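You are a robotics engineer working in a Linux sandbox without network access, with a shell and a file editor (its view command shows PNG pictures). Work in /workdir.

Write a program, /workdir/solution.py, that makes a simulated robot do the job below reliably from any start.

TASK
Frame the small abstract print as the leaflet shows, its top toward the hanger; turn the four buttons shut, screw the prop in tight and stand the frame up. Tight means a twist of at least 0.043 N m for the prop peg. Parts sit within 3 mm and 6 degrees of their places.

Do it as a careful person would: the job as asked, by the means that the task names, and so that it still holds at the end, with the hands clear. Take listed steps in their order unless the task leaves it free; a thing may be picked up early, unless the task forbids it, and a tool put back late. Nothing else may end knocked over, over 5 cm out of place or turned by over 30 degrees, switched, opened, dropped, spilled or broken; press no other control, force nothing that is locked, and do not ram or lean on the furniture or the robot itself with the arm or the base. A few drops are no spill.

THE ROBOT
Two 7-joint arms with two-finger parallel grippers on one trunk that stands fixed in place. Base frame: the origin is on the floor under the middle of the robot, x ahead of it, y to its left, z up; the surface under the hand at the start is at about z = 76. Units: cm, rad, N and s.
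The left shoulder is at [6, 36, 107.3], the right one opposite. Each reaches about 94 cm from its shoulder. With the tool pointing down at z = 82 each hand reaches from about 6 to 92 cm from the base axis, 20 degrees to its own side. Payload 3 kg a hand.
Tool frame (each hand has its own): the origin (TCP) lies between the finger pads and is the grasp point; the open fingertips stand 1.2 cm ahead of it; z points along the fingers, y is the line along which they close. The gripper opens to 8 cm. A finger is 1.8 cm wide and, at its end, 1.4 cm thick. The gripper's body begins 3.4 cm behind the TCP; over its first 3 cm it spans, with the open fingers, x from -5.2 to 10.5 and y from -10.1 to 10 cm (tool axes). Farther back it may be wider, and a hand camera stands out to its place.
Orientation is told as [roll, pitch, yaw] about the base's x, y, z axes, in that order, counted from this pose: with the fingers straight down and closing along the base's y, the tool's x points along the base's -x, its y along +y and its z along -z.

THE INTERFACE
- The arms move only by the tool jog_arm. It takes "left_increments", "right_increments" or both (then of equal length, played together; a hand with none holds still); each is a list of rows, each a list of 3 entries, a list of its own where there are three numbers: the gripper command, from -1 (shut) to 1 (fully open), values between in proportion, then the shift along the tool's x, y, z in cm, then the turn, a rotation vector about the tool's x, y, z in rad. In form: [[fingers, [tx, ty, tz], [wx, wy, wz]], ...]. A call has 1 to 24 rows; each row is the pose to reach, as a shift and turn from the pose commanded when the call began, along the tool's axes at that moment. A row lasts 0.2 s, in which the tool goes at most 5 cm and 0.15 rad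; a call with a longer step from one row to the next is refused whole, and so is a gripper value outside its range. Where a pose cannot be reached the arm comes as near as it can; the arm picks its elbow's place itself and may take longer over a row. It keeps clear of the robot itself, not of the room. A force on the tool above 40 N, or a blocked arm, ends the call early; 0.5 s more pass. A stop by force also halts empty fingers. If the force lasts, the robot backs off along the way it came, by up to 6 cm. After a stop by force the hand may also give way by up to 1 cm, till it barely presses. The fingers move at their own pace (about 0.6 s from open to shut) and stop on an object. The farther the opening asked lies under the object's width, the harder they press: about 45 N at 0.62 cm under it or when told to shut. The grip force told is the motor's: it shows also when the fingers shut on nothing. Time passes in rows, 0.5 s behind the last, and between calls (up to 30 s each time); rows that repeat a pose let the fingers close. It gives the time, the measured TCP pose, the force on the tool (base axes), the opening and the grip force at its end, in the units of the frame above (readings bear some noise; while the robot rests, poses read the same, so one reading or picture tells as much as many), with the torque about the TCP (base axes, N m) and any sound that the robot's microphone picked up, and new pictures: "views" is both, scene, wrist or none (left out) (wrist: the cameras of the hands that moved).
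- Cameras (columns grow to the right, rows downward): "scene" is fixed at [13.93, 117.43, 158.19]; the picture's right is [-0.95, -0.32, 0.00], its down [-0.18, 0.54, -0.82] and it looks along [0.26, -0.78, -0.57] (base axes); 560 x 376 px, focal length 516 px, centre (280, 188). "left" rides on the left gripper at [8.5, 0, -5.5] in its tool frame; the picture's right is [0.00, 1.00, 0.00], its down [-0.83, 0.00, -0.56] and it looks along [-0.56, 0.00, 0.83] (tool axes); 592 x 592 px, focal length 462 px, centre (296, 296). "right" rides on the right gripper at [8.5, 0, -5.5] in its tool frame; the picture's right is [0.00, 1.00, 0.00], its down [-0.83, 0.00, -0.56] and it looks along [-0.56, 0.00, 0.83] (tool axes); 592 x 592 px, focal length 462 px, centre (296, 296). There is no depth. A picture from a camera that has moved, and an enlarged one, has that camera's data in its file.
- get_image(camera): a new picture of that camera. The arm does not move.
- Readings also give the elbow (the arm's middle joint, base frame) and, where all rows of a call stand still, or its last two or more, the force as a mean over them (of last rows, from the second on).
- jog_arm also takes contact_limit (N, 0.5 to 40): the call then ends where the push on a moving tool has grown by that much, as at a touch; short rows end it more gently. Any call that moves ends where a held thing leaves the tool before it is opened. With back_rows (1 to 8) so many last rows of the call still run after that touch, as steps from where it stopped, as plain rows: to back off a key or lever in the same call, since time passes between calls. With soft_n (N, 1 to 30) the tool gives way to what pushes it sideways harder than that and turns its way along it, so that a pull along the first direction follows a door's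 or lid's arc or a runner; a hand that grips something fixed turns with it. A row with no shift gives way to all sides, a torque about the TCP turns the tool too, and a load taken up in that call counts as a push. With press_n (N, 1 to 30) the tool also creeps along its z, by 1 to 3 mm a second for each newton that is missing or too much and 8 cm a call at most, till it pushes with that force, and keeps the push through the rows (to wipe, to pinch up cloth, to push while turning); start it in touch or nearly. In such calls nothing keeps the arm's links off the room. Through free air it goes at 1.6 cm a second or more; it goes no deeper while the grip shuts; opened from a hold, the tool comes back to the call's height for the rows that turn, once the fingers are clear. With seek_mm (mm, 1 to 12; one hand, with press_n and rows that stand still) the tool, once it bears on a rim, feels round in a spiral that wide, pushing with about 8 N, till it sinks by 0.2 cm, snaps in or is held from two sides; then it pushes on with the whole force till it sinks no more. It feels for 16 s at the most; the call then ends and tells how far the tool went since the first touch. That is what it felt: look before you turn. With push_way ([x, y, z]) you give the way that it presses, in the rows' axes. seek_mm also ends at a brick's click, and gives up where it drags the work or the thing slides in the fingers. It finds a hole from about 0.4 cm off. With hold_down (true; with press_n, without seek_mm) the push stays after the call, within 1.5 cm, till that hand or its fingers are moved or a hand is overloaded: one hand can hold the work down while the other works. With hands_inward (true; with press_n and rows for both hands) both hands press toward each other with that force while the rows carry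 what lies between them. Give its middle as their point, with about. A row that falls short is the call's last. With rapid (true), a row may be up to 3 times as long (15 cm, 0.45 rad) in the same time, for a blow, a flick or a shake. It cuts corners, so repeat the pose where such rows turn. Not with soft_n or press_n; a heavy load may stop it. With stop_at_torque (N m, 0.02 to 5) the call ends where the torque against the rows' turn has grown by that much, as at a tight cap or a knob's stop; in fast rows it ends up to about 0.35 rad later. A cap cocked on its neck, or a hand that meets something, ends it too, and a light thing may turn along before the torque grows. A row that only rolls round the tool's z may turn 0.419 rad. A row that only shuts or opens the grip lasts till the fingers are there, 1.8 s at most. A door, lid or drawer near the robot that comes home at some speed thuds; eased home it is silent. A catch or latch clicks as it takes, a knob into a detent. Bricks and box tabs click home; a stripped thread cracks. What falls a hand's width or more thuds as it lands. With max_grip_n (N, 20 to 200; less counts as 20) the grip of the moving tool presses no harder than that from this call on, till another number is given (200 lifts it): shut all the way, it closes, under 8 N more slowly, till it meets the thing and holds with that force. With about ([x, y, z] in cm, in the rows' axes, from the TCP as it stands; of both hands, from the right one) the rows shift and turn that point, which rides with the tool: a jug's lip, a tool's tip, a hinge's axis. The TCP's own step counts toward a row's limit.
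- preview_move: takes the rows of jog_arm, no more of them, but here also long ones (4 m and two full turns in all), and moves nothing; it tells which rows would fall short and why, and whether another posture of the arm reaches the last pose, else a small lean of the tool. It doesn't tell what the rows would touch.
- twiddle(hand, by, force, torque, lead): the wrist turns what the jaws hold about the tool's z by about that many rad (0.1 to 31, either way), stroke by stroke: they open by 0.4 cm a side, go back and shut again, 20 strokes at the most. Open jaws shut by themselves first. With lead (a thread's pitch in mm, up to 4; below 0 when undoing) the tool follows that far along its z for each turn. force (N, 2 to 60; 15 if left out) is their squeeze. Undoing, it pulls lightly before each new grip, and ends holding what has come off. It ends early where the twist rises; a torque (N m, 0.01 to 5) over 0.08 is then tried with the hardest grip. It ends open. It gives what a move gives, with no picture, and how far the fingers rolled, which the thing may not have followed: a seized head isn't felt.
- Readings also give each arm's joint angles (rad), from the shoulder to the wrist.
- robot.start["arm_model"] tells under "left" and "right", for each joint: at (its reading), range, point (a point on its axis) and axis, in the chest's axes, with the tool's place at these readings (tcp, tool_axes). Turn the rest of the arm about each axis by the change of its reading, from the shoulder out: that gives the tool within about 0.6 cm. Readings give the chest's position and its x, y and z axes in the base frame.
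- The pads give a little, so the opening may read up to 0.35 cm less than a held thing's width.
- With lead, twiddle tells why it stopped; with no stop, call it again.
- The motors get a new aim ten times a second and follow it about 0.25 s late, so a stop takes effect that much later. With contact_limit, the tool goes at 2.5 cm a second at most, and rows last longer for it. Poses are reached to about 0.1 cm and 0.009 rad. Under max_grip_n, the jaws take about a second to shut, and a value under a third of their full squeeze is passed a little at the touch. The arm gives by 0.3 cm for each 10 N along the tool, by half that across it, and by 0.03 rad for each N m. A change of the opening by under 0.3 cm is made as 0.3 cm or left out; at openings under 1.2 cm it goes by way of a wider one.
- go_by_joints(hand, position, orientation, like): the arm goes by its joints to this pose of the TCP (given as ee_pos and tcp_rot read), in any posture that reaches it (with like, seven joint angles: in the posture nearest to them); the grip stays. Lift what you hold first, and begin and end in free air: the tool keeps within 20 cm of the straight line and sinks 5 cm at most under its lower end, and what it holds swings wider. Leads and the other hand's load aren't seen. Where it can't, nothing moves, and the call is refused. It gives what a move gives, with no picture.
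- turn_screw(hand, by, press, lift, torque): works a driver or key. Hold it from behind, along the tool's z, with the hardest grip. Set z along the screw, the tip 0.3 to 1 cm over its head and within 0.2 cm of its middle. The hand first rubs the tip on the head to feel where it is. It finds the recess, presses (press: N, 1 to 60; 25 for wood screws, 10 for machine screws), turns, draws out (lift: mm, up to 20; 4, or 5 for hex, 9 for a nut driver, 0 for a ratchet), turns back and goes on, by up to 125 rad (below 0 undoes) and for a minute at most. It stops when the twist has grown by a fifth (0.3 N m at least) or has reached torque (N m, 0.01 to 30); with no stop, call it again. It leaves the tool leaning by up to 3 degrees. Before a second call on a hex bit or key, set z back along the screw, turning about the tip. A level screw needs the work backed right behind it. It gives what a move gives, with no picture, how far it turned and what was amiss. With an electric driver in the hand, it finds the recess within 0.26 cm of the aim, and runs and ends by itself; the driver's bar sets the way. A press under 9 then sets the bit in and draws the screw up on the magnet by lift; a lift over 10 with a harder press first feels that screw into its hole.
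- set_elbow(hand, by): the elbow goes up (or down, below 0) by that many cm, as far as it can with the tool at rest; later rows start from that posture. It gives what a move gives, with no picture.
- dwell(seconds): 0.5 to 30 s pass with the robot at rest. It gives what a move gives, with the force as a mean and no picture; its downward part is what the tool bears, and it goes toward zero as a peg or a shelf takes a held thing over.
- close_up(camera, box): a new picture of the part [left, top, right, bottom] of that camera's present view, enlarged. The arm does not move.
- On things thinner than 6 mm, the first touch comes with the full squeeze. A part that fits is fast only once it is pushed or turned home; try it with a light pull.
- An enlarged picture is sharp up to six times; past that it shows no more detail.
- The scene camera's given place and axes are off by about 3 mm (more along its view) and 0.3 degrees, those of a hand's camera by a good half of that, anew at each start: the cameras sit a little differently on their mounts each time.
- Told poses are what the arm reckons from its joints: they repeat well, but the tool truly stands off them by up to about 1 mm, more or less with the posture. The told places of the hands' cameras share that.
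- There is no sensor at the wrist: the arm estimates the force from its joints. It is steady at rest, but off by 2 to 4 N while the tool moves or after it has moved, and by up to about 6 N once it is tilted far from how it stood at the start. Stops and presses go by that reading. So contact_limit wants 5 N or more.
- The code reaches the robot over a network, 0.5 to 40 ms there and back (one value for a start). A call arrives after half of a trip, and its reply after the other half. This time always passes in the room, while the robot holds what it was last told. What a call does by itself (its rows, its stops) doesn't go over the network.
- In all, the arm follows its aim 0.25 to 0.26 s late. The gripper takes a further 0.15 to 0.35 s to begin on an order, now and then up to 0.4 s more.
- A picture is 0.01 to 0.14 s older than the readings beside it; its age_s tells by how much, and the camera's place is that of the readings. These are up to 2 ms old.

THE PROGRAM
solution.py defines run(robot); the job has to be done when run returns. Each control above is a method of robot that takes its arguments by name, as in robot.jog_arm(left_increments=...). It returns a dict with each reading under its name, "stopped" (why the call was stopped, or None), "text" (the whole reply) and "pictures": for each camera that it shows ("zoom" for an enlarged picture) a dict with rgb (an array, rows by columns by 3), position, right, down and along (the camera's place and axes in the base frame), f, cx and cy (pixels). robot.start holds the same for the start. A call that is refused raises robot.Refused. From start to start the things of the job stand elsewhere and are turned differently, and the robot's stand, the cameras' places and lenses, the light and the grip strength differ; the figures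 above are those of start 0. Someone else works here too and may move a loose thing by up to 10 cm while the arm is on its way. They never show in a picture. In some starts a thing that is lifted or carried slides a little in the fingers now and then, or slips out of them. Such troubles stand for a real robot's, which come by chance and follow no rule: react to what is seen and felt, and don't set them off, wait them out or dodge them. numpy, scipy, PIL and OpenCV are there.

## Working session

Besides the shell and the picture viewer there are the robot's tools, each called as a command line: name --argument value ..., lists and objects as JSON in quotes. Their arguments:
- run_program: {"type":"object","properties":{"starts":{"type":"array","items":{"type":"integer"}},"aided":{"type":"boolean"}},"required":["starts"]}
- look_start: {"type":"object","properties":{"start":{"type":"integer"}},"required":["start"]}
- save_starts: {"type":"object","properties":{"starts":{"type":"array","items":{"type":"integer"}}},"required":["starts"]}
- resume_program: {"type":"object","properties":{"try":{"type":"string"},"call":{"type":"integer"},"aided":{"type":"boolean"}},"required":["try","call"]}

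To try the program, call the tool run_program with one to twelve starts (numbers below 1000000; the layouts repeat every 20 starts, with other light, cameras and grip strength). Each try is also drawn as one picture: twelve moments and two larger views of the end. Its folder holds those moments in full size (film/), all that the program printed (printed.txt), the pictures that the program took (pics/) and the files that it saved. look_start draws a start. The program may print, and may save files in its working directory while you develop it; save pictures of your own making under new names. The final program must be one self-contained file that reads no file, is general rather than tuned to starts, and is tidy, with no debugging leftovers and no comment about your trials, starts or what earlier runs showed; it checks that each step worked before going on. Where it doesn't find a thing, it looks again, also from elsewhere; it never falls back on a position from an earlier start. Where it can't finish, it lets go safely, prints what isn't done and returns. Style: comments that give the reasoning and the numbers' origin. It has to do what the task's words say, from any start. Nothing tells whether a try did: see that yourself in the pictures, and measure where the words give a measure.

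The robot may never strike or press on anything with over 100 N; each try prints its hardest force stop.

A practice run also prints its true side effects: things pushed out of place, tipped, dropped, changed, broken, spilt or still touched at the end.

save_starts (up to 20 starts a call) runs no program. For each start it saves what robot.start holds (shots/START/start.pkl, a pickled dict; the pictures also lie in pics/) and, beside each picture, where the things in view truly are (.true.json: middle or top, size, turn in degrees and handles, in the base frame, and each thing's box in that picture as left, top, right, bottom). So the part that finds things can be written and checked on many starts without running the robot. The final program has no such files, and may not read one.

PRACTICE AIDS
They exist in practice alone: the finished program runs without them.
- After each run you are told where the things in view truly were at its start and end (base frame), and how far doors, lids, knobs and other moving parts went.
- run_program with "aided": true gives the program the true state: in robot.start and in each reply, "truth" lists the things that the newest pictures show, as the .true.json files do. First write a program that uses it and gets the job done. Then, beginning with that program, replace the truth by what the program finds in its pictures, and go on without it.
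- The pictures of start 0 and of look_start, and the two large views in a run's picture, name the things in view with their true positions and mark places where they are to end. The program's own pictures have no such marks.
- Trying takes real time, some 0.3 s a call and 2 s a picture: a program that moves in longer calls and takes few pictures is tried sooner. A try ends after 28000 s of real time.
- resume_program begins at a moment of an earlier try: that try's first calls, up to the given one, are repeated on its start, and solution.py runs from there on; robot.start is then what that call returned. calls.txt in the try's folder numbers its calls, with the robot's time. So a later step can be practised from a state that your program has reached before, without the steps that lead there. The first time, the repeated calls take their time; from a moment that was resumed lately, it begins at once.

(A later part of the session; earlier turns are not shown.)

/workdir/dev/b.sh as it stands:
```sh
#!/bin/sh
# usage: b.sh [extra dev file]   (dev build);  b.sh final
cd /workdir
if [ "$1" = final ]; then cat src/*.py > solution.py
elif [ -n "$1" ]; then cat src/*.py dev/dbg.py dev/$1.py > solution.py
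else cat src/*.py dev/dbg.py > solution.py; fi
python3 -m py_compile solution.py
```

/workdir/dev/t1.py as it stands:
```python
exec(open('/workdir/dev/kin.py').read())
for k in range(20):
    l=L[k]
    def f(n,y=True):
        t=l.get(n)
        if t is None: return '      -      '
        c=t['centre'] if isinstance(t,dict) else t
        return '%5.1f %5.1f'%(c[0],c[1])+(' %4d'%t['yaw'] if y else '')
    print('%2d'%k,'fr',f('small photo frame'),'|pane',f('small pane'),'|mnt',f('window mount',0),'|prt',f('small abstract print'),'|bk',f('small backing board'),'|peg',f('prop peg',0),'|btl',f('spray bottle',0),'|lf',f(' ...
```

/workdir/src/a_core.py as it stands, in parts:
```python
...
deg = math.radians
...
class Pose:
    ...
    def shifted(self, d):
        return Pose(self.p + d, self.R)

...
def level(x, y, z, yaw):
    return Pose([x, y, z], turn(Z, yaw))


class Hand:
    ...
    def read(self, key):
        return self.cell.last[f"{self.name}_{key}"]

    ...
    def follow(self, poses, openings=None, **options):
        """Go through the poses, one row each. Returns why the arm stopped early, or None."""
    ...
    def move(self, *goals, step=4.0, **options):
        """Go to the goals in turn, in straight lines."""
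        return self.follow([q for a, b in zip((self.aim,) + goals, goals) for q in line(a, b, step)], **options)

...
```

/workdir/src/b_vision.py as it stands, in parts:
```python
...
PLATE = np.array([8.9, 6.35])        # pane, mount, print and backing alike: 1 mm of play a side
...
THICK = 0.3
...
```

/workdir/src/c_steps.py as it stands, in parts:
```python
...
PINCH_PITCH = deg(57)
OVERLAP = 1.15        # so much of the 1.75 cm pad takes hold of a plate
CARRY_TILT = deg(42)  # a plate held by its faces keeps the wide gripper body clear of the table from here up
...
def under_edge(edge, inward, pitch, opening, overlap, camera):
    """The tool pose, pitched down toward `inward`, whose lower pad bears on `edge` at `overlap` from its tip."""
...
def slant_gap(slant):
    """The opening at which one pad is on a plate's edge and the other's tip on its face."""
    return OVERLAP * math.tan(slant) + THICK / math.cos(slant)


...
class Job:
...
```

```bash
cd /workdir; cat dev/pv.py dev/kin.py dev/ed.py dev/mont.py; python3 dev/t1.py; grep -n -A40 'measure_plate' runs/028_start4/log.txt | cut -c1-200 | head -60
```

```text
exec(open('/workdir/dev/v1.py').read())
import json,glob
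def pics(run): return [f for f in sorted(glob.glob(f'/workdir/runs/{run}/pics/*.png')) if not f.split('/')[-1].startswith('000')]
def pv(f):
    j=json.load(open(f[:-4]+'.json')); j['rgb']=cv2.imread(f)[...,::-1]; return View(j,I)
def bycall(run):
    calls=[int(l.split()[0]) for l in open(f'/workdir/runs/{run}/log.txt') if ' pic ' in l[:9]]
    return dict(zip(calls,pics(run)))
import pickle, numpy as np, math
from scipy.spatial.transform import Rotation as Rot
exec(open('/workdir/dev/base.py').read())
S0=pickle.load(open('/workdir/shots/0/start.pkl','rb'))
def rodr(a,t):
    K=np.array([[0,-a[2],a[1]],[a[2],0,-a[0]],[-a[1],a[0],0]]); return np.eye(3)+math.sin(t)*K+(1-math.cos(t))*K@K
class Arm:
    def __init__(s,h,S=S0):
        m=S['arm_model'][h]; s.at=np.array(m['at']); s.rg=np.array(m['range']); s.pt=np.array(m['point'])+S['chest position']
        s.ax=np.array(m['axis']); s.ax/=np.linalg.norm(s.ax,axis=1)[:,None]; s.tcp=np.array(m['tcp'])+S['chest position']; s.R=np.array(m['tool_axes']).T
    def fk(s,q):
        R=np.eye(3); t=np.zeros(3); P=[];A=[]
        for i in range(7):
            p=R@s.pt[i]+t; a=R@s.ax[i]; P.append(p);A.append(a)
            Q=rodr(a,q[i]-s.at[i]); R=Q@R; t=Q@(t-p)+p
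        return R@s.tcp+t, R@s.R, np.array(P), np.array(A)
    def ik(s,p,R,q,it=60,ref=None):
        q=np.array(q,float)
        for _ in range(it):
            p1,R1,P,A=s.fk(q)
            e=np.r_[(p-p1)/30, Rot.from_matrix(R@R1.T).as_rotvec()]
            if np.linalg.norm(e)<1e-3 and ref is None: break
            J=np.vstack([np.cross(A,p1-P).T/30, A.T])
            Ji=J.T@np.linalg.inv(J@J.T+1e-3*np.eye(6))
            dq=Ji@e
            if ref is not None: dq+= (np.eye(7)-Ji@J)@(ref-q)*0.2
            n=np.abs(dq).max(); q=np.clip(q+dq*min(1,0.4/max(n,1e-9)),s.rg[:,0],s.rg[:,1])
        p1,R1,_,_=s.fk(q)
        return q, np.linalg.norm(p-p1)+30*np.linalg.norm(Rot.from_matrix(R@R1.T).as_rotvec())
    def margin(s,q): return np.minimum(q-s.rg[:,0],s.rg[:,1]-q).min()
    def best(s,p,R,n=12,seed=0):
        rng=np.random.default_rng(seed); out=[]
        for k in range(n):
            q0=np.array([rng.uniform(-1,1),rng.uniform(-.3,.8),rng.uniform(-1,1),2,rng.uniform(-1,1),1,rng.uniform(-3.4,1.9)])
            q,e=s.ik(p,R,q0)
            if e<0.2: out.append((s.margin(q),q))
        return sorted(out,key=lambda a:-a[0])
AL,AR=Arm('left'),Arm('right')
L=pickle.load(open('/workdir/dev/layouts.pkl','rb'))
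def sub(f,a,b,n=1):
    f='/workdir/'+f; s=open(f).read(); assert s.count(a)>=1,(f,a); assert n!=1 or s.count(a)==1,('many',a); open(f,'w').write(s.replace(a,b))
def between(f,a,b,new):
    f='/workdir/'+f; s=open(f).read(); i=s.index(a); j=s.index(b,i+1); open(f,'w').write(s[:i]+new+s[j:])
A,B,C='src/a_core.py','src/b_vision.py','src/c_steps.py'
import sys,cv2,numpy as np
# usage: mont.py out cols rot(0/1) scale files...
out,cols,r,sc=sys.argv[1],int(sys.argv[2]),int(sys.argv[3]),float(sys.argv[4])
ims=[]
import os
for f in sys.argv[5:]:
    i=cv2.imread(f)
    if r: i=i[::-1,::-1].copy()
    if sc!=1: i=cv2.resize(i,None,fx=sc,fy=sc,interpolation=cv2.INTER_AREA if sc<1 else cv2.INTER_CUBIC)
    cv2.putText(i,'/'.join(f.split('/')[-2:])[-34:],(4,14),0,0.45,(0,255,255),1)
    ims.append(i)
h=max(i.shape[0] for i in ims);w=max(i.shape[1] for i in ims)
ims=[cv2.copyMakeBorder(i,0,h-i.shape[0],0,w-i.shape[1],0) for i in ims]
while len(ims)%cols: ims.append(np.zeros_like(ims[0]))
cv2.imwrite(out,np.vstack([np.hstack(ims[k:k+cols]) for k in range(0,len(ims),cols)]))
 0 fr  51.3  15.6   83 |pane  48.0  50.0  -90 |mnt  48.0  34.0 |prt  45.9  -6.7  -89 |bk  46.1 -22.7   91 |peg  58.8 -14.5 |btl  63.0  55.0 |lf       -      
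 1 fr  43.1   6.0   80 |pane  36.3  40.7  -88 |mnt  36.9  24.7 |prt  37.0 -13.8  -89 |bk  37.3 -29.8   91 |peg  49.8 -21.6 |btl  53.0  45.0 |lf       -      
 2 fr  61.2  18.2   89 |pane  50.4  51.7  -89 |mnt  50.8  35.7 |prt  52.3  -4.7  -95 |bk  50.9 -20.7   85 |peg  64.3 -13.7 |btl  68.0  55.0 |lf       -      
 3 fr  65.6   4.6   91 |pane  57.3  38.8  -92 |mnt  56.7  22.8 |prt  57.2 -18.0  -90 |bk  57.3 -34.0   90 |peg  69.9 -26.0 |btl  73.0  45.0 |lf       -      
 4 fr  38.6   1.2  -89 |pane  37.7  37.0  -89 |mnt  37.9  21.0 |prt  37.3 -18.6  -89 |bk  37.7 -34.5   92 |peg  50.1 -26.3 |btl  53.0  40.0 |lf  75.0   6.8
 5 fr  53.0  20.0   90 |pane  46.0  53.1  -92 |mnt  45.5  37.1 |prt  46.3   2.5  -88 |bk  47.0 -13.5   92 |peg  59.3  -5.1 |btl  63.0  60.0 |lf       -      
 6 fr  54.9  15.7   89 |pane  47.5  51.9  -95 |mnt  46.2  35.9 |prt  46.5  -3.6  -89 |bk  46.7 -19.6   91 |peg  59.3 -11.4 |btl       -       |lf       -      
 7 fr  50.4   4.3   94 |pane  47.3  40.3  -89 |mnt  47.7  24.3 |prt  46.0 -13.0  -90 |bk  46.1 -29.0   90 |peg  58.8 -20.9 |btl  63.0  45.0 |lf       -      
 8 fr  55.7   5.1  -89 |pane  41.5  41.6  -91 |mnt  41.3  25.6 |prt  40.8 -18.6  -89 |bk  41.2 -34.6   91 |peg  53.7 -26.2 |btl  58.0  45.0 |lf       -      
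 9 fr  74.2   5.7   87 |pane  66.0  40.4  -85 |mnt  67.4  24.5 |prt  66.4 -13.5  -87 |bk  67.4 -29.4   93 |peg  79.6 -20.9 |btl       -       |lf       -      
10 fr  59.8   1.5   92 |pane  52.7  38.2  -90 |mnt  52.8  22.2 |prt  51.1 -19.2  -89 |bk  51.4 -35.2   91 |peg  63.9 -26.8 |btl  68.0  40.0 |lf       -      
11 fr  50.0   1.7   97 |pane  41.0  36.7  -87 |mnt  41.8  20.7 |prt  41.3 -21.6  -92 |bk  40.7 -37.6   88 |peg  53.6 -29.9 |btl  58.0  40.0 |lf  80.1   6.2
12 fr  37.4  17.0   89 |pane  32.2  51.1  -90 |mnt  32.1  35.1 |prt  31.0  -4.3  -92 |bk  30.4 -20.3   88 |peg  43.5 -12.8 |btl  48.0  55.0 |lf       -      
13 fr  35.8  12.1   75 |pane  32.1  48.4  -91 |mnt  32.0  32.4 |prt  31.6 -12.6  -90 |bk  31.5 -28.6   90 |peg  44.4 -20.7 |btl  48.0  50.0 |lf       -      
14 fr  60.7   6.4  -95 |pane  45.9  43.0  -87 |mnt  46.6  27.0 |prt  47.1 -14.9  -89 |bk  47.5 -30.9   91 |peg  59.9 -22.5 |btl  63.0  45.0 |lf       -      
15 fr  59.3   9.7   85 |pane  52.0  45.3  -88 |mnt  52.6  29.3 |prt  51.0 -10.4  -87 |bk  51.9 -26.3   93 |peg  64.1 -17.8 |btl  68.0  50.0 |lf       -      
16 fr  56.0  17.3   90 |pane  45.9  53.1  -87 |mnt  46.9  37.2 |prt  45.7   0.1  -89 |bk  45.9 -15.9   91 |peg  58.5  -7.6 |btl  63.0  60.0 |lf       -      
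17 fr  31.9   1.5  -87 |pane  30.7  35.1  -91 |mnt  30.5  19.1 |prt  31.9 -16.0  -92 |bk  31.4 -31.9   88 |peg  44.3 -24.2 |btl  48.0  40.0 |lf       -      
18 fr  51.8   8.5   82 |pane  41.0  47.9  -86 |mnt  42.1  31.9 |prt  40.9 -11.2  -89 |bk  41.3 -27.2   91 |peg  53.9 -19.0 |btl  58.0  50.0 |lf       -      
19 fr  52.1   3.8  -84 |pane  37.2  38.2  -95 |mnt  35.9  22.3 |prt  36.5 -20.3  -90 |bk  36.6 -36.3   90 |peg  49.2 -28.1 |btl  53.0  40.0 |lf       -      
85:57 pic left look_down<measure<measure_plate
86-    fit cool_edges [37.69 36.97 78.9 ] 1.17 d [-0.18 -0.15 -0.  ] [-0.   -0.   -0.04] [1. 1. 1. 1.]
87-58 l jog pinch_up<pick_by_edge [37.55 44.03 81.82] F [-0.8 -2.1 -1.1] w 3.01 q [-0.7, 0.1, 0.3, 2.7, 0.8, 0.7, -1.1] 
88-59 l jog pinch_up<pick_by_edge [37.55 42.38 79.34] F [-1.  -2.5  0.6] w 3.01 q [-0.7, 0.2, 0.3, 2.7, 0.9, 0.6, -1.2] 
89-      T pane [37.7, 36.8, 78.9] -89.0 1 [78.6, 79.2]
90-60 l jog pinch_up<pick_by_edge [37.56 42.37 79.52] F [-1.7 -1.8  5.1] w 1.95 q [-0.7, 0.2, 0.3, 2.7, 0.9, 0.7, -1.2] 
91-      T pane [37.7, 33.2, 78.7] -88.0 0 [78.6, 78.9]
92-      T mount [37.9, 21.0, 78.9] -89.0 2 [78.6, 79.2]
93-61 l jog pinch_up<pick_by_edge [37.64 40.31 86.4 ] F [-2.3 -1.6 -2.1] w 0.0 q [-0.7, 0.0, 0.3, 2.7, 0.9, 1.0, -1.2] 
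94-62 l jog pinch_up<pick_by_edge [37.62 40.28 91.38] F [-1.2 -2.6 -2.1] w 0.0 q [-0.7, -0.1, 0.2, 2.7, 0.8, 1.2, -1.1] 
95-63 l jog pick_by_edge<put_pane [37.66 40.36 96.39] F [-0.3 -1.5 -0.7] w 3.01 q [-0.7, -0.7, 0.7, 2.9, 0.5, 0.9, -0.5] 
96-64 l jog look_down<measure [ 34.15  27.66 105.59] F [-0.3  0.2  0.2] w 3.01 q [-0.7, -0.9, 0.9, 2.6, 0.3, 1.6, -0.1] 
97:65 pic left look_down<measure<measure_plate
98-    fit cool_edges [37.57 37.46 78.9 ] 1.94 d [-0.11  0.49  0.  ] [ 0.   -0.    0.77] [0.67 0.67 0.   0.  ]
99-66 l jog find<measure [ 31.97  37.02 119.88] F [-1.3  0.1 -0.3] w 8.0 q [-0.7, -0.8, 0.4, 2.3, 0.2, 1.9, -0.4] 
100:67 pic left find<measure<measure_plate
101-    fit cool_edges [37.75 31.78 78.98] 1.57 d [-0.05 -0.69  0.08] [-0.14 -0.11  0.4 ] [0.83 1.   0.   0.88]
102-68 l jog find<measure [ 29.91  36.98 118.77] F [-1.  -1.2  0.8] w 8.0 q [-0.7, -0.7, 0.5, 2.3, 0.1, 2.0, -0.4] 
103:69 pic left find<measure<measure_plate
104-    fit cool_edges [37.79 31.82 78.99] 1.55 d [-0.   -0.65  0.09] [-0.15 -0.09  0.37] [0.83 1.   0.   0.88]
105-70 l jog find<measure [ 36.84  36.97 120.84] F [-0.4 -1.5  0.7] w 8.0 q [-0.7, -0.7, 0.5, 2.3, 0.2, 1.8, -0.4] 
106:71 pic left find<measure<measure_plate
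107-    fit cool_edges [37.77 31.78 79.15] 1.76 d [-0.03 -0.69  0.25] [-0.12 -0.13  0.59] [1.   1.   0.   0.75]
108-72 l jog find<measure [ 31.96  24.99 119.75] F [-1.3 -0.7 -0.6] w 8.0 q [-0.6, -0.8, 0.6, 2.3, 0.4, 2.0, -0.2] 
109:73 pic left find<measure<measure_plate
110-    fit cool_edges [37.75 31.85 79.07] 1.64 d [-0.05 -0.62  0.17] [-0.15 -0.02  0.47] [0.83 1.   0.   0.88]
111-74 l jog find<measure [ 31.93  48.94 119.82] F [-0.7 -1.3  0.6] w 8.0 q [-0.8, -0.7, 0.3, 2.3, -0.0, 1.8, -0.6] 
112:75 pic left find<measure<measure_plate
113-    fit cool_edges [37.8  31.81 79.09] 1.67 d [ 0.   -0.66  0.19] [-0.13 -0.2   0.5 ] [0.83 1.   0.   0.88]
114-76 r jog let_go [ 34.96 -36.01 116.66] F [-0.5 -0.8 -0.3] w 8.0 q [-0.0, -0.7, 0.0, 2.4, 0.0, 1.6, -0.0] 
115-77 r jog park<let_go [ 34.96 -36.01 116.66] F [-0.5 -0.9 -0.3] w 8.0 q [-0.0, -0.7, 0.0, 2.4, 0.0, 1.6, -0.0] 
116-78 r go_ park<let_go [ 34.96 -36.   116.66] F [-0.5 -0.9 -0.2] w 8.0 q [-0.0, -0.7, 0.0, 2.4, 0.0, 1.6, -0.0] 
117-79 l jog let_go [ 31.94  48.95 119.81] F [-1.1 -0.6  1. ] w 8.0 q [-0.8, -0.7, 0.3, 2.3, -0.0, 1.8, -0.6] 
118-80 l jog park<let_go [ 34.94  36.04 116.64] F [-1.1 -0.7 -0.2] w 8.0 q [-0.7, -0.8, 0.5, 2.4, 0.3, 1.7, -0.3] 
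119-81 l go_ park<let_go [ 34.96  36.07 116.65] F [ 0.4 -0.3  0.5] w 8.0 q [-0.0, -0.7, 0.0, 2.4, 0.0, 1.6, -0.0] 
```

```bash
cd /workdir; python3 dev/mont.py /tmp/m.png 2 0 1 runs/028_start4/pics/071_left.png runs/028_start4/pics/081_left.png; cat dev/d5.py; sed -n 1,200p runs/028_start4/calls.txt | sed -n '58,62p' | cut -c1-300; ls runs/028_start4/film
```

```text
def st(j,h,name,tag):
    o=j.cell.call('get_image',camera=h.name)
    t=TRUTH[name]; p=h.pose; c=np.array(t['centre']); a=math.asin((t['foot_top_z'][1]-t['foot_top_z'][0]-0.3*math.cos(deg(t['tilt'])))/12.7)
    u=unit(p.R[:,2]*[1,1,0]); e=c-6.35*(u*math.cos(a)-Z*math.sin(a))-0.15*(u*math.sin(a)+Z*math.cos(a))
    q=p.inv()(e)
    print('%s[w%.2f t%d ov%.2f Fz%.0f]'%(tag,h.read('opening'),t['tilt'],1.2-q[2],h.read('ft_force')[2]),end=' ')
def drag(j,name,home):
    L=j.left; now=tp(name,ON_RAILS); d=(home.p-now.p)*[1,1,0]
    if np.linalg.norm(d)<0.8: return
    g=tool_down(now.p+Z*(TIP-0.22),0); L.asked=0
    j.go(L,g.shifted(Z*8),g.shifted(Z*1)); L.move(g,step=0.4); L.move(g.shifted(d),step=1); L.move(L.aim.shifted(Z*12))
    j.cell.call('get_image',camera='left'); print('   dragged',(tp(name,ON_RAILS).p-home.p).round(1),TRUTH[name]['yaw'])
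def trial(j,name,camera,pd,home,mode='P2'):
    hand=L=j.left
    plate=tp(name,ON_RAILS)
    inward = -plate.R[:, 1]; edge=plate([0, PLATE[1], -THICK]); pivot = edge+inward*11.35
    arc=lambda tilt: pivot + 11.35 * (Z * math.sin(tilt) - inward * math.cos(tilt))
    if mode[0]=='R':
        under = under_edge(edge-Z*0.1, inward, deg(39), 8, 1.45, camera)
        back = -under.R[:, 2]; hand.asked = 8
        j.go(hand, under.shifted(back * 3 + Z * 8), under.shifted(back * 3))
        hand.follow([under.shifted(back * d) for d in (2, 1.2, 0.6, 0.2, 0)]); st(j,L,name,mode)
        a=under_edge(edge+Z*1.7, inward, deg(25), 8, 1.45, camera)
        if mode=='R1': hand.follow([a,a,a],[0,0,0],max_grip_n=200,rapid=True)
        if mode=='R2':
            b=under_edge(edge+Z*2.8, inward, deg(16), 8, 1.45, camera)
            hand.follow([b,b],[8,8],rapid=True); st(j,L,name,'')
            hand.follow([b.shifted(Z*s) for s in (0,0,0.3,0.6)],[0]*4,max_grip_n=200)
        st(j,L,name,'')
    else:
        pitch=deg(pd); up = inward * math.sin(pitch) + Z * math.cos(pitch); ov=1.15
        gap=lambda s: ov*math.tan(s)+THICK/math.cos(s)
        wide = gap(pitch) + 0.7
        start = under_edge(edge - up * 0.35, inward, pitch, wide, ov, camera)
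        hand.asked = wide
        back=-start.R[:,2]
        if camera @ X > 0 and hand.aim.R[0, 0] < 0.3: j.go(hand, tool_down(start.p + Z * 16, -math.pi / 2))
        j.go(hand, start.shifted(back*3+Z * 8),start.shifted(back*3))
        hand.follow([start.shifted(back * h) for h in (2,1.2,0.6,0.2, 0)]); print(name[-5:],pd,end=' ')
        if mode!='P2': hand.jaws(wide-0.7,max_grip_n=200); hand.jaws(wide-1.1)
        hand.jaws(0,max_grip_n=200); st(j,L,name,'')
        def rolled(s):
            tilt, now = CARRY_TILT * s, pitch + (CARRY_TILT - pitch) * s
            return under_edge(arc(tilt), inward, now, gap(now - tilt), ov, camera)
        if mode=='P1':
            for part in np.split(np.arange(1, 19) / 18, 3): hand.follow([rolled(s) for s in part]); st(j,L,name,'')
        else: hand.follow([rolled(s) for s in np.arange(1,11)/10])
    hand.move(hand.aim.shifted(Z*5),step=1.5)
    st(j,L,name,'')
    if L.read('opening')>0.15:
        e=edge+(home.p-plate.p)*[1,1,0]
        a=under_edge(e+Z*3.8+inward*0.9,inward,deg(38),0.3,1.0,camera)
        L.move(a.shifted(Z*6),step=2); L.move(a,step=1)
        L.jaws(8)
    L.move(L.aim.shifted(-L.aim.R[:,2]*3),step=1)
    L.move(L.aim.shifted(Z*10)); j.cell.call('get_image',camera='left')
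    now=tp(name,ON_RAILS); print('after',(now.p-home.p).round(1)[1])
    if TRUTH[name]['tilt']>2: return False
    drag(j,name,home); return True
def run(robot):
    j=Job(robot); L,R=j.left,j.right
    j.park(R); j.look(R,[28,-17,128],[46,-17,78]); j.look(L,[28,33,128],[46,33,78]); j.park(R)
    j.frame=tp('small photo frame',78.2,False)
    pane,mount,prt,back=[tp(n,ON_RAILS) for n in('small pane','window mount','small abstract print','small backing board')]
    global say; say=lambda h,t: 0
    j.move_frame(L,level(max(39,prt.p[0]),(prt.p[1]+mount.p[1])/2,78.2,0))
    j.park(L)
    for pitch in (56,60,64):
        if not trial(j,'small pane',-X,pitch,pane): break
    j.park(L)
    j.move_frame(L,level(prt.p[0]+13.5,(prt.p[1]+mount.p[1])/2,78.2,0))
    for pitch in (66,66,70,74):
        if not trial(j,'small abstract print',X,pitch,prt): break
58 99.5 s jog_arm
59 101.0 s jog_arm
60 106.5 s jog_arm
61 109.0 s jog_arm
62 110.3 s jog_arm
00_0s.png
01_11s.png
02_16s.png
03_30s.png
04_44s.png
05_59s.png
06_67s.png
07_85s.png
08_97s.png
09_112s.png
10_119s.png
11_129s.png
```

View /tmp/m.png

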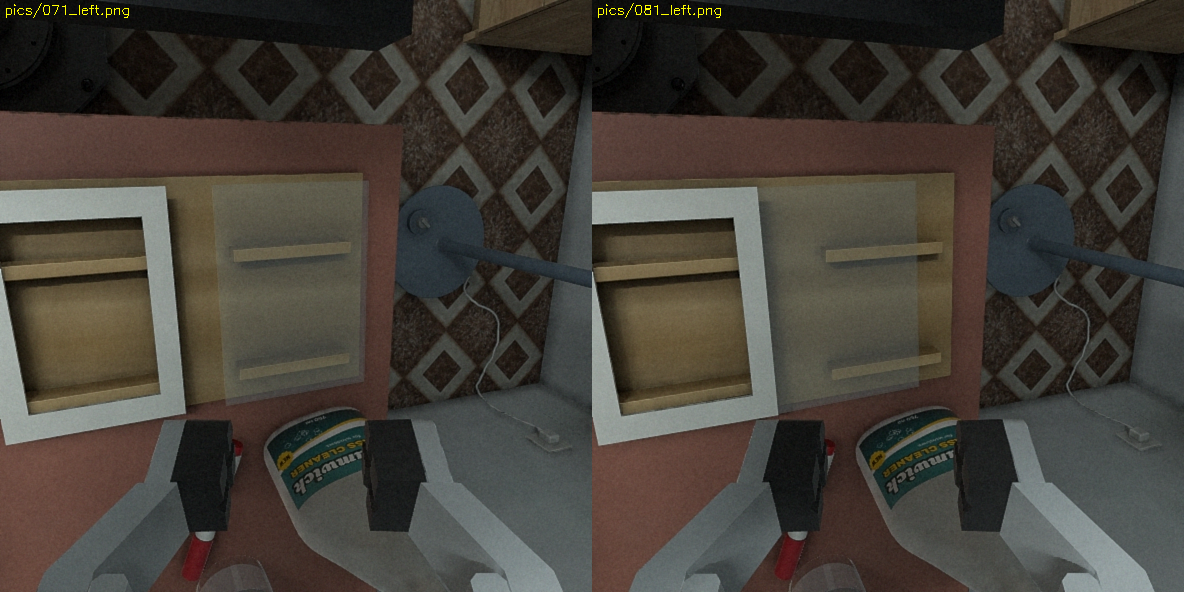

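```bash
cd /workdir; for d in runs/00[3-9]* runs/01*; do echo "== $d"; grep -v '^ *$' $d/printed.txt | cut -c1-230 | head -14; done 2>/dev/null | grep -v 'Traceback' | head -150
```

```text
== runs/003_start0
 right t 6.4 [51.89, -29.21, 93.57] [0.001, -0.326, 1.569] F [1.4, 0.0, 0.2] T [-0.04, 0.24, 0.16] open 8.0 0.1 q [0.393, -0.028, -0.319, 2.501, 0.499, 0.707, -1.885]
 left t 17.2 [34.89, 16.03, 90.19] [-0.001, -0.326, 0.003] F [1.0, -0.1, -0.2] T [-0.04, 0.46, 0.2] open 8.0 0.0 q [0.094, -0.358, 0.642, 3.033, -0.021, 0.154, 0.756]
  short left [ 7.33 -7.13  6.02] 0.19 clock: 22.2
left_ee_pos: [35.23, 34.87, 96.89]
left_tcp_rot: [0.003, -0.253, -0.002]
left_ft_force: [1.4, -0.3, 1.9]
left_torque: [-0.07, 0.59, 0.12]
left_opening: 8.0
left_finger_force: 0.1
left_joint angles: [-0.946, -1.721, 1.208, 3.032, 1.41, 1.587, -0.826]
left_elbow: [-6.28, 5.8, 105.51]
left 
 left t 22.2 [35.23, 34.87, 96.89] [0.003, -0.253, -0.002] F [1.4, -0.3, 1.9] T [-0.07, 0.59, 0.12] open 8.0 0.1 q [-0.946, -1.721, 1.208, 3.032, 1.41, 1.587, -0.826]
 left t 31.1 [49.89, 10.55, 104.92] [0.0, -0.972, -1.579] F [0.3, -0.3, -0.9] T [-0.31, 0.24, 0.16] open 8.0 0.0 q [-1.21, -0.726, 1.295, 2.417, 1.644, 1.632, -2.182]
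== runs/004_start0
0 left t 10.6 [47.95, 54.07, 80.53] [-0.52, 0.003, 0.004] F [0.0, -1.1, -1.2] T [0.04, 0.12, 0.27] open 8.0 0.1 q [-0.197, 0.41, -0.325, 2.299, 0.764, 0.902, -1.131]
    small pane {'centre': [48.0, 50.0, 78.7], 'size': [12.7, 17.8, 0.3], 'yaw': -90.0, 'tilt': 0, 'foot_top_z': [78.6, 78.9]}
    pane board {'centre': [48.0, 42.0, 77.3], 'size': [30.0, 19.0, 2.6], 'yaw': -90.0, 'tilt': 0, 'foot_top_z': [76.0, 78.6]}
1 left t 12.3 [47.98, 52.83, 80.47] [-0.529, 0.002, -0.005] F [0.5, -0.8, -0.7] T [-0.11, 0.35, 0.2] open 8.0 0.0 q [-0.188, 0.401, -0.311, 2.314, 0.777, 0.895, -1.133]
    small pane {'centre': [48.0, 50.0, 78.7], 'size': [12.7, 17.8, 0.3], 'yaw': -90.0, 'tilt': 0, 'foot_top_z': [78.6, 78.9]}
    pane board {'centre': [48.0, 42.0, 77.3], 'size': [30.0, 19.0, 2.6], 'yaw': -90.0, 'tilt': 0, 'foot_top_z': [76.0, 78.6]}
2 left t 14.6 [47.95, 53.06, 83.08] [-0.695, -0.005, -0.002] F [-0.2, 0.2, -3.1] T [-0.37, 0.11, 0.17] open 8.0 0.1 q [-0.264, 0.396, -0.312, 2.253, 0.787, 1.108, -1.161]
    small pane {'centre': [48.0, 49.1, 78.7], 'size': [12.7, 17.8, 0.3], 'yaw': -90.0, 'tilt': 0, 'foot_top_z': [78.6, 78.9]}
    pane board {'centre': [48.0, 42.0, 77.3], 'size': [30.0, 19.0, 2.6], 'yaw': -90.0, 'tilt': 0, 'foot_top_z': [76.0, 78.6]}
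3 left t 17.3 [48.09, 52.43, 87.03] [-0.906, 0.0, 0.0] F [1.2, -0.3, -2.4] T [-0.31, 0.41, 0.17] open 8.0 0.0 q [-0.34, 0.398, -0.304, 2.175, 0.806, 1.374, -1.157]
    small pane {'centre': [48.0, 49.1, 78.7], 'size': [12.7, 17.8, 0.3], 'yaw': -90.0, 'tilt': 0, 'foot_top_z': [78.6, 78.9]}
    pane board {'centre': [48.0, 42.0, 77.3], 'size': [30.0, 19.0, 2.6], 'yaw': -90.0, 'tilt': 0, 'foot_top_z': [76.0, 78.6]}
4 left t 20.8 [47.93, 53.79, 85.6] [-0.908, 0.0, 0.0] F [1.4, -1.0, -1.7] T [-0.29, 0.23, 0.15] open 1.01 0.0 q [-0.361, 0.449, -0.305, 2.14, 0.805, 1.379, -1.185]
    small pane {'centre': [48.0, 49.1, 78.7], 'size': [12.7, 17.8, 0.3], 'yaw': -90.0, 'tilt': 0, 'foot_top_z': [78.6, 78.9]}
== runs/005_start0
42_1 left t 7.2 [47.99, 53.73, 81.51] [-0.839, 0.003, -0.004] F [1.3, 0.8, -1.0] T [-0.21, 0.34, 0.28] open 8.0 0.0 q [-0.281, 0.522, -0.356, 2.145, 0.85, 1.285, -1.236]
    small pane {'centre': [48.0, 50.0, 78.7], 'size': [12.7, 17.8, 0.3], 'yaw': -90.0, 'tilt': 0, 'foot_top_z': [78.6, 78.9]}
42_2 left t 9.4 [48.03, 53.47, 84.07] [-0.836, -0.005, 0.003] F [0.4, 0.0, -1.2] T [-0.2, 0.32, 0.07] open 8.0 0.1 q [-0.272, 0.452, -0.367, 2.175, 0.833, 1.297, -1.204]
    small pane {'centre': [48.0, 48.8, 78.7], 'size': [12.7, 17.8, 0.3], 'yaw': -91.0, 'tilt': 0, 'foot_top_z': [78.6, 78.9]}
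42_3 left t 13.2 [47.98, 55.22, 81.66] [-0.837, 0.002, -0.002] F [0.2, -0.6, -1.8] T [-0.24, -0.01, 0.34] open 8.0 0.1 q [-0.307, 0.536, -0.358, 2.117, 0.836, 1.304, -1.239]
    small pane {'centre': [48.0, 48.8, 78.7], 'size': [12.7, 17.8, 0.3], 'yaw': -91.0, 'tilt': 0, 'foot_top_z': [78.6, 78.9]}
46_1 left t 18.0 [48.0, 52.32, 81.54] [-0.759, -0.003, -0.016] F [0.6, -1.6, -1.5] T [-0.21, 0.38, 0.06] open 8.0 0.1 q [-0.218, 0.469, -0.363, 2.215, 0.848, 1.18, -1.222]
    small pane {'centre': [48.0, 48.7, 78.8], 'size': [12.7, 17.8, 0.3], 'yaw': -91.0, 'tilt': 0, 'foot_top_z': [78.6, 78.9]}
46_2 left t 20.2 [48.11, 52.1, 83.77] [-0.771, 0.002, -0.016] F [0.7, -0.8, -1.3] T [-0.15, 0.2, -0.02] open 8.0 0.0 q [-0.215, 0.419, -0.372, 2.222, 0.819, 1.215, -1.182]
    small pane {'centre': [48.0, 47.9, 78.7], 'size': [12.7, 17.8, 0.3], 'yaw': -91.0, 'tilt': 0, 'foot_top_z': [78.6, 78.9]}
46_3 left t 23.9 [48.07, 53.68, 81.47] [-0.768, -0.007, -0.025] F [1.5, -1.0, -1.3] T [-0.15, 0.15, 0.08] open 8.0 0.1 q [-0.246, 0.494, -0.363, 2.178, 0.831, 1.21, -1.236]
    small pane {'centre': [48.0, 47.9, 78.7], 'size': [12.7, 17.8, 0.3], 'yaw': -91.0, 'tilt': 0, 'foot_top_z': [78.6, 78.9]}
50_1 left t 28.8 [48.05, 51.26, 81.29] [-0.696, 0.003, -0.014] F [-0.5, -0.5, -1.9] T [-0.16, 0.1, 0.26] open 8.0 0.0 q [-0.194, 0.435, -0.342, 2.262, 0.838, 1.087, -1.187]
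    small pane {'centre': [48.0, 47.9, 78.7], 'size': [12.7, 17.8, 0.3], 'yaw': -91.0, 'tilt': 0, 'foot_top_z': [78.6, 78.9]}
== runs/006_start9
 left t 10.4 [59.64, 39.87, 81.62] [-0.838, 0.003, 1.663] F [-2.8, 1.3, -0.1] T [-0.12, -0.45, -0.06] open 8.0 0.0 q [0.899, 0.639, -0.848, 2.313, 2.834, 0.461, -0.782]
small pane 0 [59.64, 39.89, 81.62] ([66.0, 40.4, 78.7], -85.0, 0, [78.6, 78.9])
small pane 1 [59.59, 39.84, 82.0] ([66.1, 40.4, 78.8], -85.0, 0, [78.6, 79.0])
small pane 2 [59.63, 39.73, 82.26] ([66.2, 40.4, 78.9], -85.0, 1, [78.6, 79.2])
small pane 3 [59.65, 39.93, 82.52] ([66.4, 40.5, 78.9], -85.0, 2, [78.5, 79.4])
small pane 4 [59.67, 39.81, 82.87] ([66.5, 40.4, 79.0], -85.0, 2, [78.5, 79.6])
small pane 5 [59.63, 39.82, 83.09] ([66.6, 40.5, 78.7], -85.0, 0, [78.6, 78.9])
small pane 6 [59.61, 39.88, 83.42] ([66.6, 40.5, 78.7], -85.0, 0, [78.6, 78.9])
small pane 7 [59.63, 39.85, 83.74] ([66.6, 40.5, 78.7], -85.0, 0, [78.6, 78.9])
free left t 29.2 [62.48, 40.13, 80.38] [0.0, -0.003, 0.002] F [-0.4, 0.7, -1.9] T [-0.22, 0.01, -0.03] open 0.0 27.6 q [2.328, -0.67, -2.426, 2.103, -0.75, 0.639, 0.428]
  short left [0.04 0.07 0.76] 0.007 clock: 30.8
left_ee_pos: [62.55, 40.16, 80.26]
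left_tcp_rot: [0.002, -0.005, 0.004]
left_ft_force: [-5.0, 1.8, 15.0]
== runs/007_start9
42 0.8 3 in [60.2, -13.8, 81.61] ([66.4, -13.5, 78.7], -87.0, 0, [78.6, 78.9])
   up [60.19, -13.87, 82.38] ([66.6, -13.5, 79.0], -86.0, 2, [78.5, 79.5])
   dwell [60.19, -13.88, 82.37] ([66.6, -13.5, 79.0], -86.0, 2, [78.5, 79.5])
   dwell [60.19, -13.88, 82.37] ([66.6, -13.5, 79.0], -87.0, 2, [78.5, 79.5])
42 2.0 1 in [60.52, -13.81, 81.56] ([66.7, -13.5, 78.7], -87.0, 0, [78.6, 78.9])
   up [60.4, -13.86, 83.62] ([66.9, -13.5, 79.5], -87.0, 7, [78.3, 80.7])
   dwell [60.4, -13.86, 83.62] ([66.9, -13.5, 79.5], -87.0, 6, [78.3, 80.6])
   dwell [60.4, -13.86, 83.62] ([66.9, -13.5, 79.5], -87.0, 6, [78.3, 80.6])
  short right [0.33 0.06 0.28] 0.009
  short right [-0.31 -0.08 -0.69] 0.004
32 0.8 3 in [59.6, -13.81, 82.01] ([66.4, -13.5, 78.8], -87.0, 0, [78.6, 78.9])
   up [59.64, -13.95, 82.77] ([66.5, -13.5, 79.1], -87.0, 3, [78.5, 79.6])
   dwell [59.63, -13.94, 82.79] ([66.5, -13.5, 79.1], -87.0, 3, [78.5, 79.6])
   dwell [59.63, -13.94, 82.79] ([66.5, -13.5, 79.1], -87.0, 3, [78.5, 79.6])
== runs/008_start0
a left t 9.7 [45.8, -2.43, 79.56] [-0.386, 0.0, 0.016] F [1.6, 0.8, -0.8] T [-0.16, 0.55, 0.18] open 4.7 0.1 q [0.271, 0.543, 0.494, 2.316, 0.508, 0.098, 0.188]
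     ([45.9, -6.7, 78.7], -89.0, 0, [78.6, 78.9])
b left t 14.6 [45.94, -2.04, 80.0] [-0.386, 0.0, 0.026] F [1.3, 1.4, 12.2] T [-0.11, 0.37, 0.15] open 0.0 18.8 q [0.26, 0.527, 0.497, 2.325, 0.513, 0.105, 0.188]
     ([46.1, -8.8, 78.7], -90.0, 0, [78.6, 78.9])
c left t 16.4 [45.72, -1.29, 81.01] [-0.518, -0.003, 0.016] F [1.2, -1.0, -1.0] T [-0.02, 0.32, -0.09] open 0.0 18.7 q [-0.07, 0.607, 0.801, 2.381, 0.578, 0.005, 0.005]
     ([46.0, -8.7, 78.7], -89.0, 0, [78.6, 78.9])
d left t 18.2 [45.85, -1.97, 84.13] [-0.676, 0.0, 0.018] F [0.7, 0.9, -1.2] T [-0.24, 0.27, 0.06] open 0.0 18.9 q [-0.349, 0.716, 1.061, 2.416, 0.585, -0.044, -0.103]
     ([46.0, -8.7, 78.7], -89.0, 0, [78.6, 78.9])
e left t 20.0 [45.78, -3.21, 86.41] [-0.838, 0.002, 0.017] F [0.5, -0.7, -1.1] T [-0.13, 0.17, 0.08] open 0.0 18.3 q [-0.515, 0.897, 1.216, 2.435, 0.539, -0.11, -0.178]
     ([46.0, -8.7, 78.7], -89.0, 0, [78.6, 78.9])
f left t 22.3 [45.73, -3.24, 91.33] [-0.838, 0.004, 0.019] F [1.4, -1.1, -0.3] T [-0.15, 0.43, 0.04] open 0.0 18.7 q [-0.599, 0.761, 1.328, 2.461, 0.578, -0.021, -0.101]
     ([46.0, -8.7, 78.7], -89.0, 0, [78.6, 78.9])
in tool [-0.22  5.73 12.51]
    small abstract print {'centre': [46.0, -8.7, 78.7], 'size': [12.7, 17.8, 0.3], 'yaw': -89.0, 'tilt': 0, 'foot_top_z': [78.6, 78.9]}
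== runs/009_start9
35 wp 1.21 in [58.13, -13.93, 79.45] ([66.5, -13.5, 78.7], 0, [78.6, 78.9])
   cmd 1.76 open 1.77 0.4 [58.13, -13.91, 79.45] [1.5, 2.6, 1.6] ([66.6, -13.5, 78.8], 0, [78.6, 79.0])
   cmd 1.41 open 1.38 0.2 [58.12, -13.91, 79.45] [1.4, 2.6, 1.6] ([66.8, -13.5, 78.8], 1, [78.6, 79.1])
   cmd 1.06 open 1.07 0.1 [58.12, -13.91, 79.45] [1.4, 2.6, 1.7] ([66.9, -13.5, 78.9], 1, [78.6, 79.2])
   cmd 0.71 open 0.91 23.5 [58.16, -13.9, 79.5] [-0.2, 3.1, 1.8] ([66.9, -13.5, 78.9], 1, [78.5, 79.3])
   cmd 0.36 open 0.91 23.8 [58.16, -13.9, 79.48] [0.3, 3.3, 1.9] ([66.9, -13.5, 78.9], 1, [78.5, 79.2])
   cmd 0.01 open 0.89 28.0 [58.15, -13.91, 79.52] [0.5, 3.7, 1.3] ([66.9, -13.5, 78.9], 1, [78.5, 79.3])
  short right [ 0.05 -0.02  0.3 ] 0.011
  short right [ 0.3  -0.01  0.27] 0.007
  short right [-0.23 -0.05 -0.59] 0.011
45 wp 1.62 in [58.23, -14.07, 79.47] ([66.3, -13.5, 78.7], 0, [78.6, 78.9])
   cmd 2.17 open 2.15 0.3 [58.22, -14.07, 79.47] [1.2, 2.8, 0.0] ([66.4, -13.5, 78.8], 0, [78.6, 78.9])
   cmd 1.82 open 1.85 0.3 [58.22, -14.08, 79.47] [1.2, 2.8, 0.0] ([66.6, -13.5, 78.8], 0, [78.6, 79.0])
   cmd 1.47 open 1.45 0.1 [58.22, -14.07, 79.47] [1.1, 2.8, 0.0] ([66.8, -13.4, 78.8], 0, [78.6, 79.0])
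== runs/010_start14
  File "<frozen runpy>", line 203, in _run_module_as_main
  File "<frozen runpy>", line 88, in _run_code
  File "solution.py", line 127, in run
    deg={41:66,46:60,66:54}[round(c[0])]
        ~~~~~~~~~~~~~~~~~~~^^^^^^^^^^^^^
KeyError: 47
== runs/010_start8
 a [40.69, -13.47, 79.2] [-1.4, 1.0, 2.3] 4.1 0.1 ([40.9, -18.6, 78.7], -89.0, 0, [78.6, 78.9])
 a2 [40.69, -13.53, 79.27] [-1.8, -0.6, 4.6] 3.55 1.3 ([40.9, -18.4, 78.7], -89.0, 0, [78.6, 78.9])
 a3 [40.69, -13.49, 79.32] [-1.8, -1.1, 3.0] 3.19 7.2 ([40.9, -18.3, 78.7], -89.0, 0, [78.6, 78.9])
 b [40.73, -13.55, 79.42] [-1.9, 1.0, 5.1] 2.94 17.7 ([40.9, -18.5, 78.8], -89.0, 0, [78.6, 79.0])
 c [40.67, -13.18, 81.37] [-2.5, -0.5, 0.7] 1.61 16.3 ([40.8, -18.7, 79.7], -89.0, 11, [78.3, 81.2])
 d [40.7, -13.84, 84.04] [-1.5, -0.9, -1.3] 0.7 16.8 ([40.8, -19.3, 81.0], -89.0, 27, [77.9, 84.0])
 e [40.79, -15.24, 86.27] [-1.4, 1.8, -2.5] 0.25 16.4 ([40.9, -20.0, 82.0], -89.0, 42, [77.6, 86.3])
 f [40.79, -15.19, 91.24] [-1.6, -0.1, -2.1] 0.23 28.6 ([40.9, -19.9, 86.9], -89.0, 42, [82.5, 91.3])
in tool [-0.04  0.03  6.41]
    small abstract print {'centre': [40.9, -19.9, 86.9], 'size': [12.7, 17.8, 0.3], 'yaw': -89.0, 'tilt': 43, 'foot_top_z': [82.5, 91.3]}
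    small photo frame {'centre': [55.7, 5.1, 77.1], 'size': [16.0, 21.1, 2.3], 'yaw': -89.0, 'tilt': 0, 'foot_top_z': [76.0, 78.3]}
== runs/010_start9
  short left [ 0.1  -0.11  1.15] 0.045
STOPPED jog_arm stopped in row 1 (left hand): the force on the tool passed its limit at 47 N (the readings are from after the stop); the commanded pose is now the measured one
  short left [0.39 0.22 1.37] 0.063
 a [66.49, -7.53, 80.4] [-0.6, 0.5, 0.8] 2.83 0.3 ([66.4, -12.5, 80.2], -89.0, 20, [77.8, 82.6])
 a2 [66.28, -7.84, 80.57] [-0.7, 0.6, 0.8] 2.32 0.1 ([66.2, -12.8, 80.3], -89.0, 20, [77.9, 82.7])
 a3 [66.37, -7.78, 80.53] [-1.3, 0.3, 1.1] 1.81 0.1 ([66.3, -12.8, 80.3], -89.0, 19, [77.9, 82.6])
 b [66.28, -7.84, 80.58] [0.0, 1.0, 1.4] 0.07 0.1 ([66.3, -13.2, 79.5], -88.0, 9, [78.3, 80.8])
 c [66.23, -8.52, 81.37] [-2.4, 0.7, 2.5] 0.08 0.2 ([66.4, -13.8, 78.7], -89.0, 0, [78.6, 78.9])
 d [66.14, -9.32, 83.66] [-1.1, -0.4, 0.1] 0.08 0.1 ([66.4, -13.8, 78.7], -89.0, 0, [78.6, 78.9])
 e [66.26, -10.64, 85.87] [-0.9, -0.5, -0.2] 0.08 0.1 ([66.4, -13.8, 78.7], -89.0, 0, [78.6, 78.9])
 f [66.27, -10.64, 90.88] [-0.5, 1.3, -1.4] 0.08 0.1 ([66.4, -13.8, 78.7], -89.0, 0, [78.6, 78.9])
in tool [ 0.03  6.9  10.53]
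    small abstract print {'centre': [66.4, -13.8, 78.7], 'size': [12.7, 17.8, 0.3], 'yaw': -89.0, 'tilt': 0, 'foot_top_z': [78.6, 78.9]}
    small photo frame {'centre': [74.4, 5.1, 77.1], 'size': [16.0, 21.1, 2.3], 'yaw': 87.0, 'tilt': 0, 'foot_top_z': [76.0, 78.3]}
== runs/011_start13
== runs/011_start14
== runs/011_start17
== runs/011_start19
== runs/011_start5
short right None [ 1.42 -4.09  1.  ]
short right None [ 1.06 -3.5   1.14]
== runs/011_start9
short right None [-1.95 -4.08 -1.45]
```

```bash
cd /workdir; for d in runs/01[2-9]* runs/02[0-3]*; do if grep -q 'ov[0-9-]' $d/printed.txt; then echo "== $d"; grep 'ov[0-9-]' $d/printed.txt | cut -c1-260 | head -12; fi; done 2>/dev/null; grep -h 'jaws\|pinch_up' runs/02[4-8]*/log.txt | grep -E ' w (0.0|[12]\.[0-9]+) ' | awk '{print}' | grep -E ' 79\.[0-9]' | cut -c1-120
```

```text
== runs/017_start0
A[w7.98 t0 ov1.25 Fz2] [w0.42 t15 ov0.45 Fz1] [w0.21 t39 ov0.49 Fz-3] after -0.7
B[w7.98 t0 ov1.25 Fz4] [w1.97 t11 ov0.40 Fz-1] [w0.40 t17 ov0.49 Fz3] [w0.21 t39 ov0.45 Fz-3] after -0.7
C[w7.98 t0 ov1.31 Fz3] [w0.21 t29 ov0.18 Fz-0] [w0.21 t40 ov0.18 Fz-3] after -1.0
D[w7.98 t0 ov1.26 Fz3] [w0.08 t0 ov-1.05 Fz-2] [w0.08 t0 ov-4.23 Fz-2] after -4.3
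== runs/018_start0
R1[w7.98 t0 ov1.24 Fz5] [w0.00 t0 ov-2.55 Fz-2] [w0.00 t0 ov-4.65 Fz-2] after -3.5
P1[w3.19 t35 ov5.73 Fz20] [w0.00 t36 ov6.00 Fz5] [w0.00 t0 ov-1.02 Fz-1] [w0.00 t0 ov-2.12 Fz-0] [w0.00 t0 ov-2.19 Fz-1] [w0.00 t0 ov-5.55 Fz-1] after -1.3
R2[w7.96 t0 ov1.52 Fz-1] [w7.96 t12 ov0.43 Fz-2] [w0.00 t0 ov-1.64 Fz-2] [w0.00 t0 ov-3.10 Fz-1] after -2.4
P2[w3.19 t35 ov5.73 Fz4] [w0.00 t36 ov5.82 Fz2] [w0.00 t0 ov-3.80 Fz0] after 1.5
R1[w7.96 t0 ov1.53 Fz-2] [w0.23 t24 ov0.91 Fz-4] [w0.23 t25 ov0.82 Fz-2] after -0.1
P1[w3.25 t35 ov5.72 Fz0] [w0.00 t35 ov5.72 Fz1] [w0.00 t0 ov0.21 Fz-2] [w0.00 t0 ov-0.70 Fz-3] [w0.00 t0 ov-0.57 Fz-2] [w0.00 t0 ov-3.92 Fz-0] after 1.2
R2[w7.98 t0 ov1.50 Fz-1] [w7.98 t12 ov0.57 Fz-2] [w0.21 t20 ov0.16 Fz-2] [w0.21 t20 ov0.13 Fz-2] after -1.3
P2[w3.19 t35 ov5.83 Fz-1] [w0.00 t34 ov5.82 Fz-2] [w0.00 t0 ov-4.71 Fz-1] after 0.4
== runs/019_start0
P1[w2.94 t0 ov1.08 Fz-0] [w1.83 t1 ov1.13 Fz8] [w1.03 t15 ov1.07 Fz4] [w0.53 t29 ov1.07 Fz0] [w0.23 t42 ov1.12 Fz-4] [w0.23 t42 ov1.09 Fz-2] after -0.8
P2[w2.94 t0 ov1.07 Fz-0] [w1.81 t2 ov1.09 Fz7] [w0.23 t42 ov1.08 Fz-2] after -0.6
P3[w2.98 t0 ov1.06 Fz1] [w1.78 t2 ov1.09 Fz8] [w0.23 t42 ov1.05 Fz-2] after -0.6
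P1[w2.94 t0 ov1.01 Fz-3] [w1.78 t2 ov1.04 Fz7] [w0.99 t16 ov1.07 Fz5] [w0.48 t30 ov1.06 Fz1] [w0.23 t42 ov1.06 Fz-2] [w0.23 t42 ov1.05 Fz-2] after -0.5
P2[w2.94 t0 ov1.08 Fz-1] [w1.81 t2 ov1.09 Fz5] [w0.23 t42 ov1.04 Fz-4] after -0.6
P3[w2.90 t0 ov1.06 Fz-2] [w1.78 t2 ov1.06 Fz8] [w0.23 t42 ov1.08 Fz-3] after -0.7
== runs/020_start0
 pane 56 [w1.81 t2 ov1.06 Fz6] [w0.23 t42 ov1.11 Fz-3] after -0.8
 pane 60 [w2.10 t2 ov1.04 Fz7] [w0.23 t42 ov1.17 Fz-2] after -0.4
 pane 64 [w2.44 t3 ov1.16 Fz10] [w0.23 t41 ov1.14 Fz-3] after -0.6
[w1.24 t0 ov-0.34 Fz1] [w0.00 t0 ov-6.18 Fz0] after -1.8
print 66 [w0.00 t0 ov-0.30 Fz13] [w0.00 t0 ov-6.07 Fz-1] after -1.8
print 70 [w2.62 t5 ov1.13 Fz13] [w0.00 t0 ov-6.24 Fz-2] after -2.1
print 74 [w2.88 t6 ov1.14 Fz15] [w0.21 t45 ov1.10 Fz-2] after 0.2
== runs/020_start13
 pane 56 [w1.78 t2 ov1.10 Fz8] [w0.23 t42 ov1.10 Fz-1] after -1.0
 pane 60 [w2.09 t2 ov1.07 Fz10] [w0.23 t42 ov1.18 Fz0] after -0.6
 pane 64 [w2.34 t2 ov1.08 Fz12] [w0.23 t42 ov1.14 Fz-1] after -0.7
print 66 [w0.00 t0 ov-0.27 Fz14] [w0.00 t0 ov-6.18 Fz0] after -1.9
57 l jog pinch_up<pick_by_edge [48.02 55.36 79.58] F [-0.1 -1.1  7.2] w 2.08 q [-0.2, 0.5, -0.4, 2.2, 0.8, 1.0, -1.2] 
104 l jog pinch_up<pick_by_edge [45.84 -1.41 79.25] F [1.3 0.  1. ] w 2.98 q [-0.1, 0.7, 0.8, 2.3, 0.9, -0.0, -3.5] 
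105 l jog pinch_up<pick_by_edge [46.02 -1.26 79.78] F [ 2.7  0.1 15. ] w 0.0 q [-0.1, 0.7, 0.8, 2.3, 1.0, -0.0, -3.5] 
118 l jog pinch_up<pick_by_edge [46.17 -3.08 79.73] F [0.8 0.5 8.5] w 1.66 q [-0.1, 0.8, 0.9, 2.3, 0.5, -0.1, -3.2] 
60 l jog pinch_up<pick_by_edge [30.8  40.55 79.41] F [-0.8  1.1  7.3] w 2.01 q [-2.1, 0.7, 1.2, 3.0, -0.5, 0.5, -0.3] 
60 l jog pinch_up<pick_by_edge [37.56 42.37 79.52] F [-1.7 -1.8  5.1] w 1.95 q [-0.7, 0.2, 0.3, 2.7, 0.9, 0.7, -1.2] 
57 l jog pinch_up<pick_by_edge [65.82 45.87 79.61] F [-2.2 -0.7  5.9] w 1.95 q [-0.4, 0.7, 0.1, 1.8, 0.7, 0.9, -0.7] 
```

```bash
cd /workdir; cat > dev/d20.py <<'E'


def run(robot):
    j=Job(robot); hand=j.left; hand.asked=0
    plate=level(37.69,36.97,78.9,deg(1.17)); camera=-X
    inward=-plate.R[:,1]; edge=plate([0,PLATE[1],-THICK]); radius=PLATE[1]+5
    up = inward * math.sin(PINCH_PITCH) + Z * math.cos(PINCH_PITCH)
    hand.aim=under_edge(edge - up * 0.35, inward, PINCH_PITCH, slant_gap(PINCH_PITCH) + 0.7, OVERLAP, camera)
    def rolled(s):
        tilt, pitch = CARRY_TILT * s, PINCH_PITCH + (CARRY_TILT - PINCH_PITCH) * s
        at = edge + radius * (Z * math.sin(tilt) + inward * (1 - math.cos(tilt)))
        return under_edge(at, inward, pitch, slant_gap(pitch - tilt), OVERLAP, camera)
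    for s in np.arange(1,11)/10:
        hand.follow([rolled(s)]); t=[t for t in j.cell.last['truth'] if t['name']=='small pane'][0]
        print(s,hand.read('opening'),hand.read('finger_force'),hand.read('ft_force'),t['centre'],t['tilt'])
    for k in range(4):
        hand.move(hand.aim.shifted(Z*2)); t=[t for t in j.cell.last['truth'] if t['name']=='small pane'][0]
        print(hand.read('opening'),hand.read('finger_force'),t['centre'],t['tilt'])
E
dev/b.sh d20; sed -n '50,66p' runs/028_start4/calls.txt; grep -n 'slip\|left the\|leaves' runs/028_start4/*.txt | head
```

```text
50 86.9 s jog_arm
51 89.0 s jog_arm
52 90.1 s jog_arm
53 91.2 s jog_arm
54 94.5 s jog_arm
55 94.5 s get_image
56 96.9 s jog_arm
57 96.9 s get_image
58 99.5 s jog_arm
59 101.0 s jog_arm
60 106.5 s jog_arm
61 109.0 s jog_arm
62 110.3 s jog_arm
63 112.2 s jog_arm
64 113.7 s jog_arm
65 113.7 s get_image
66 115.4 s jog_arm
```

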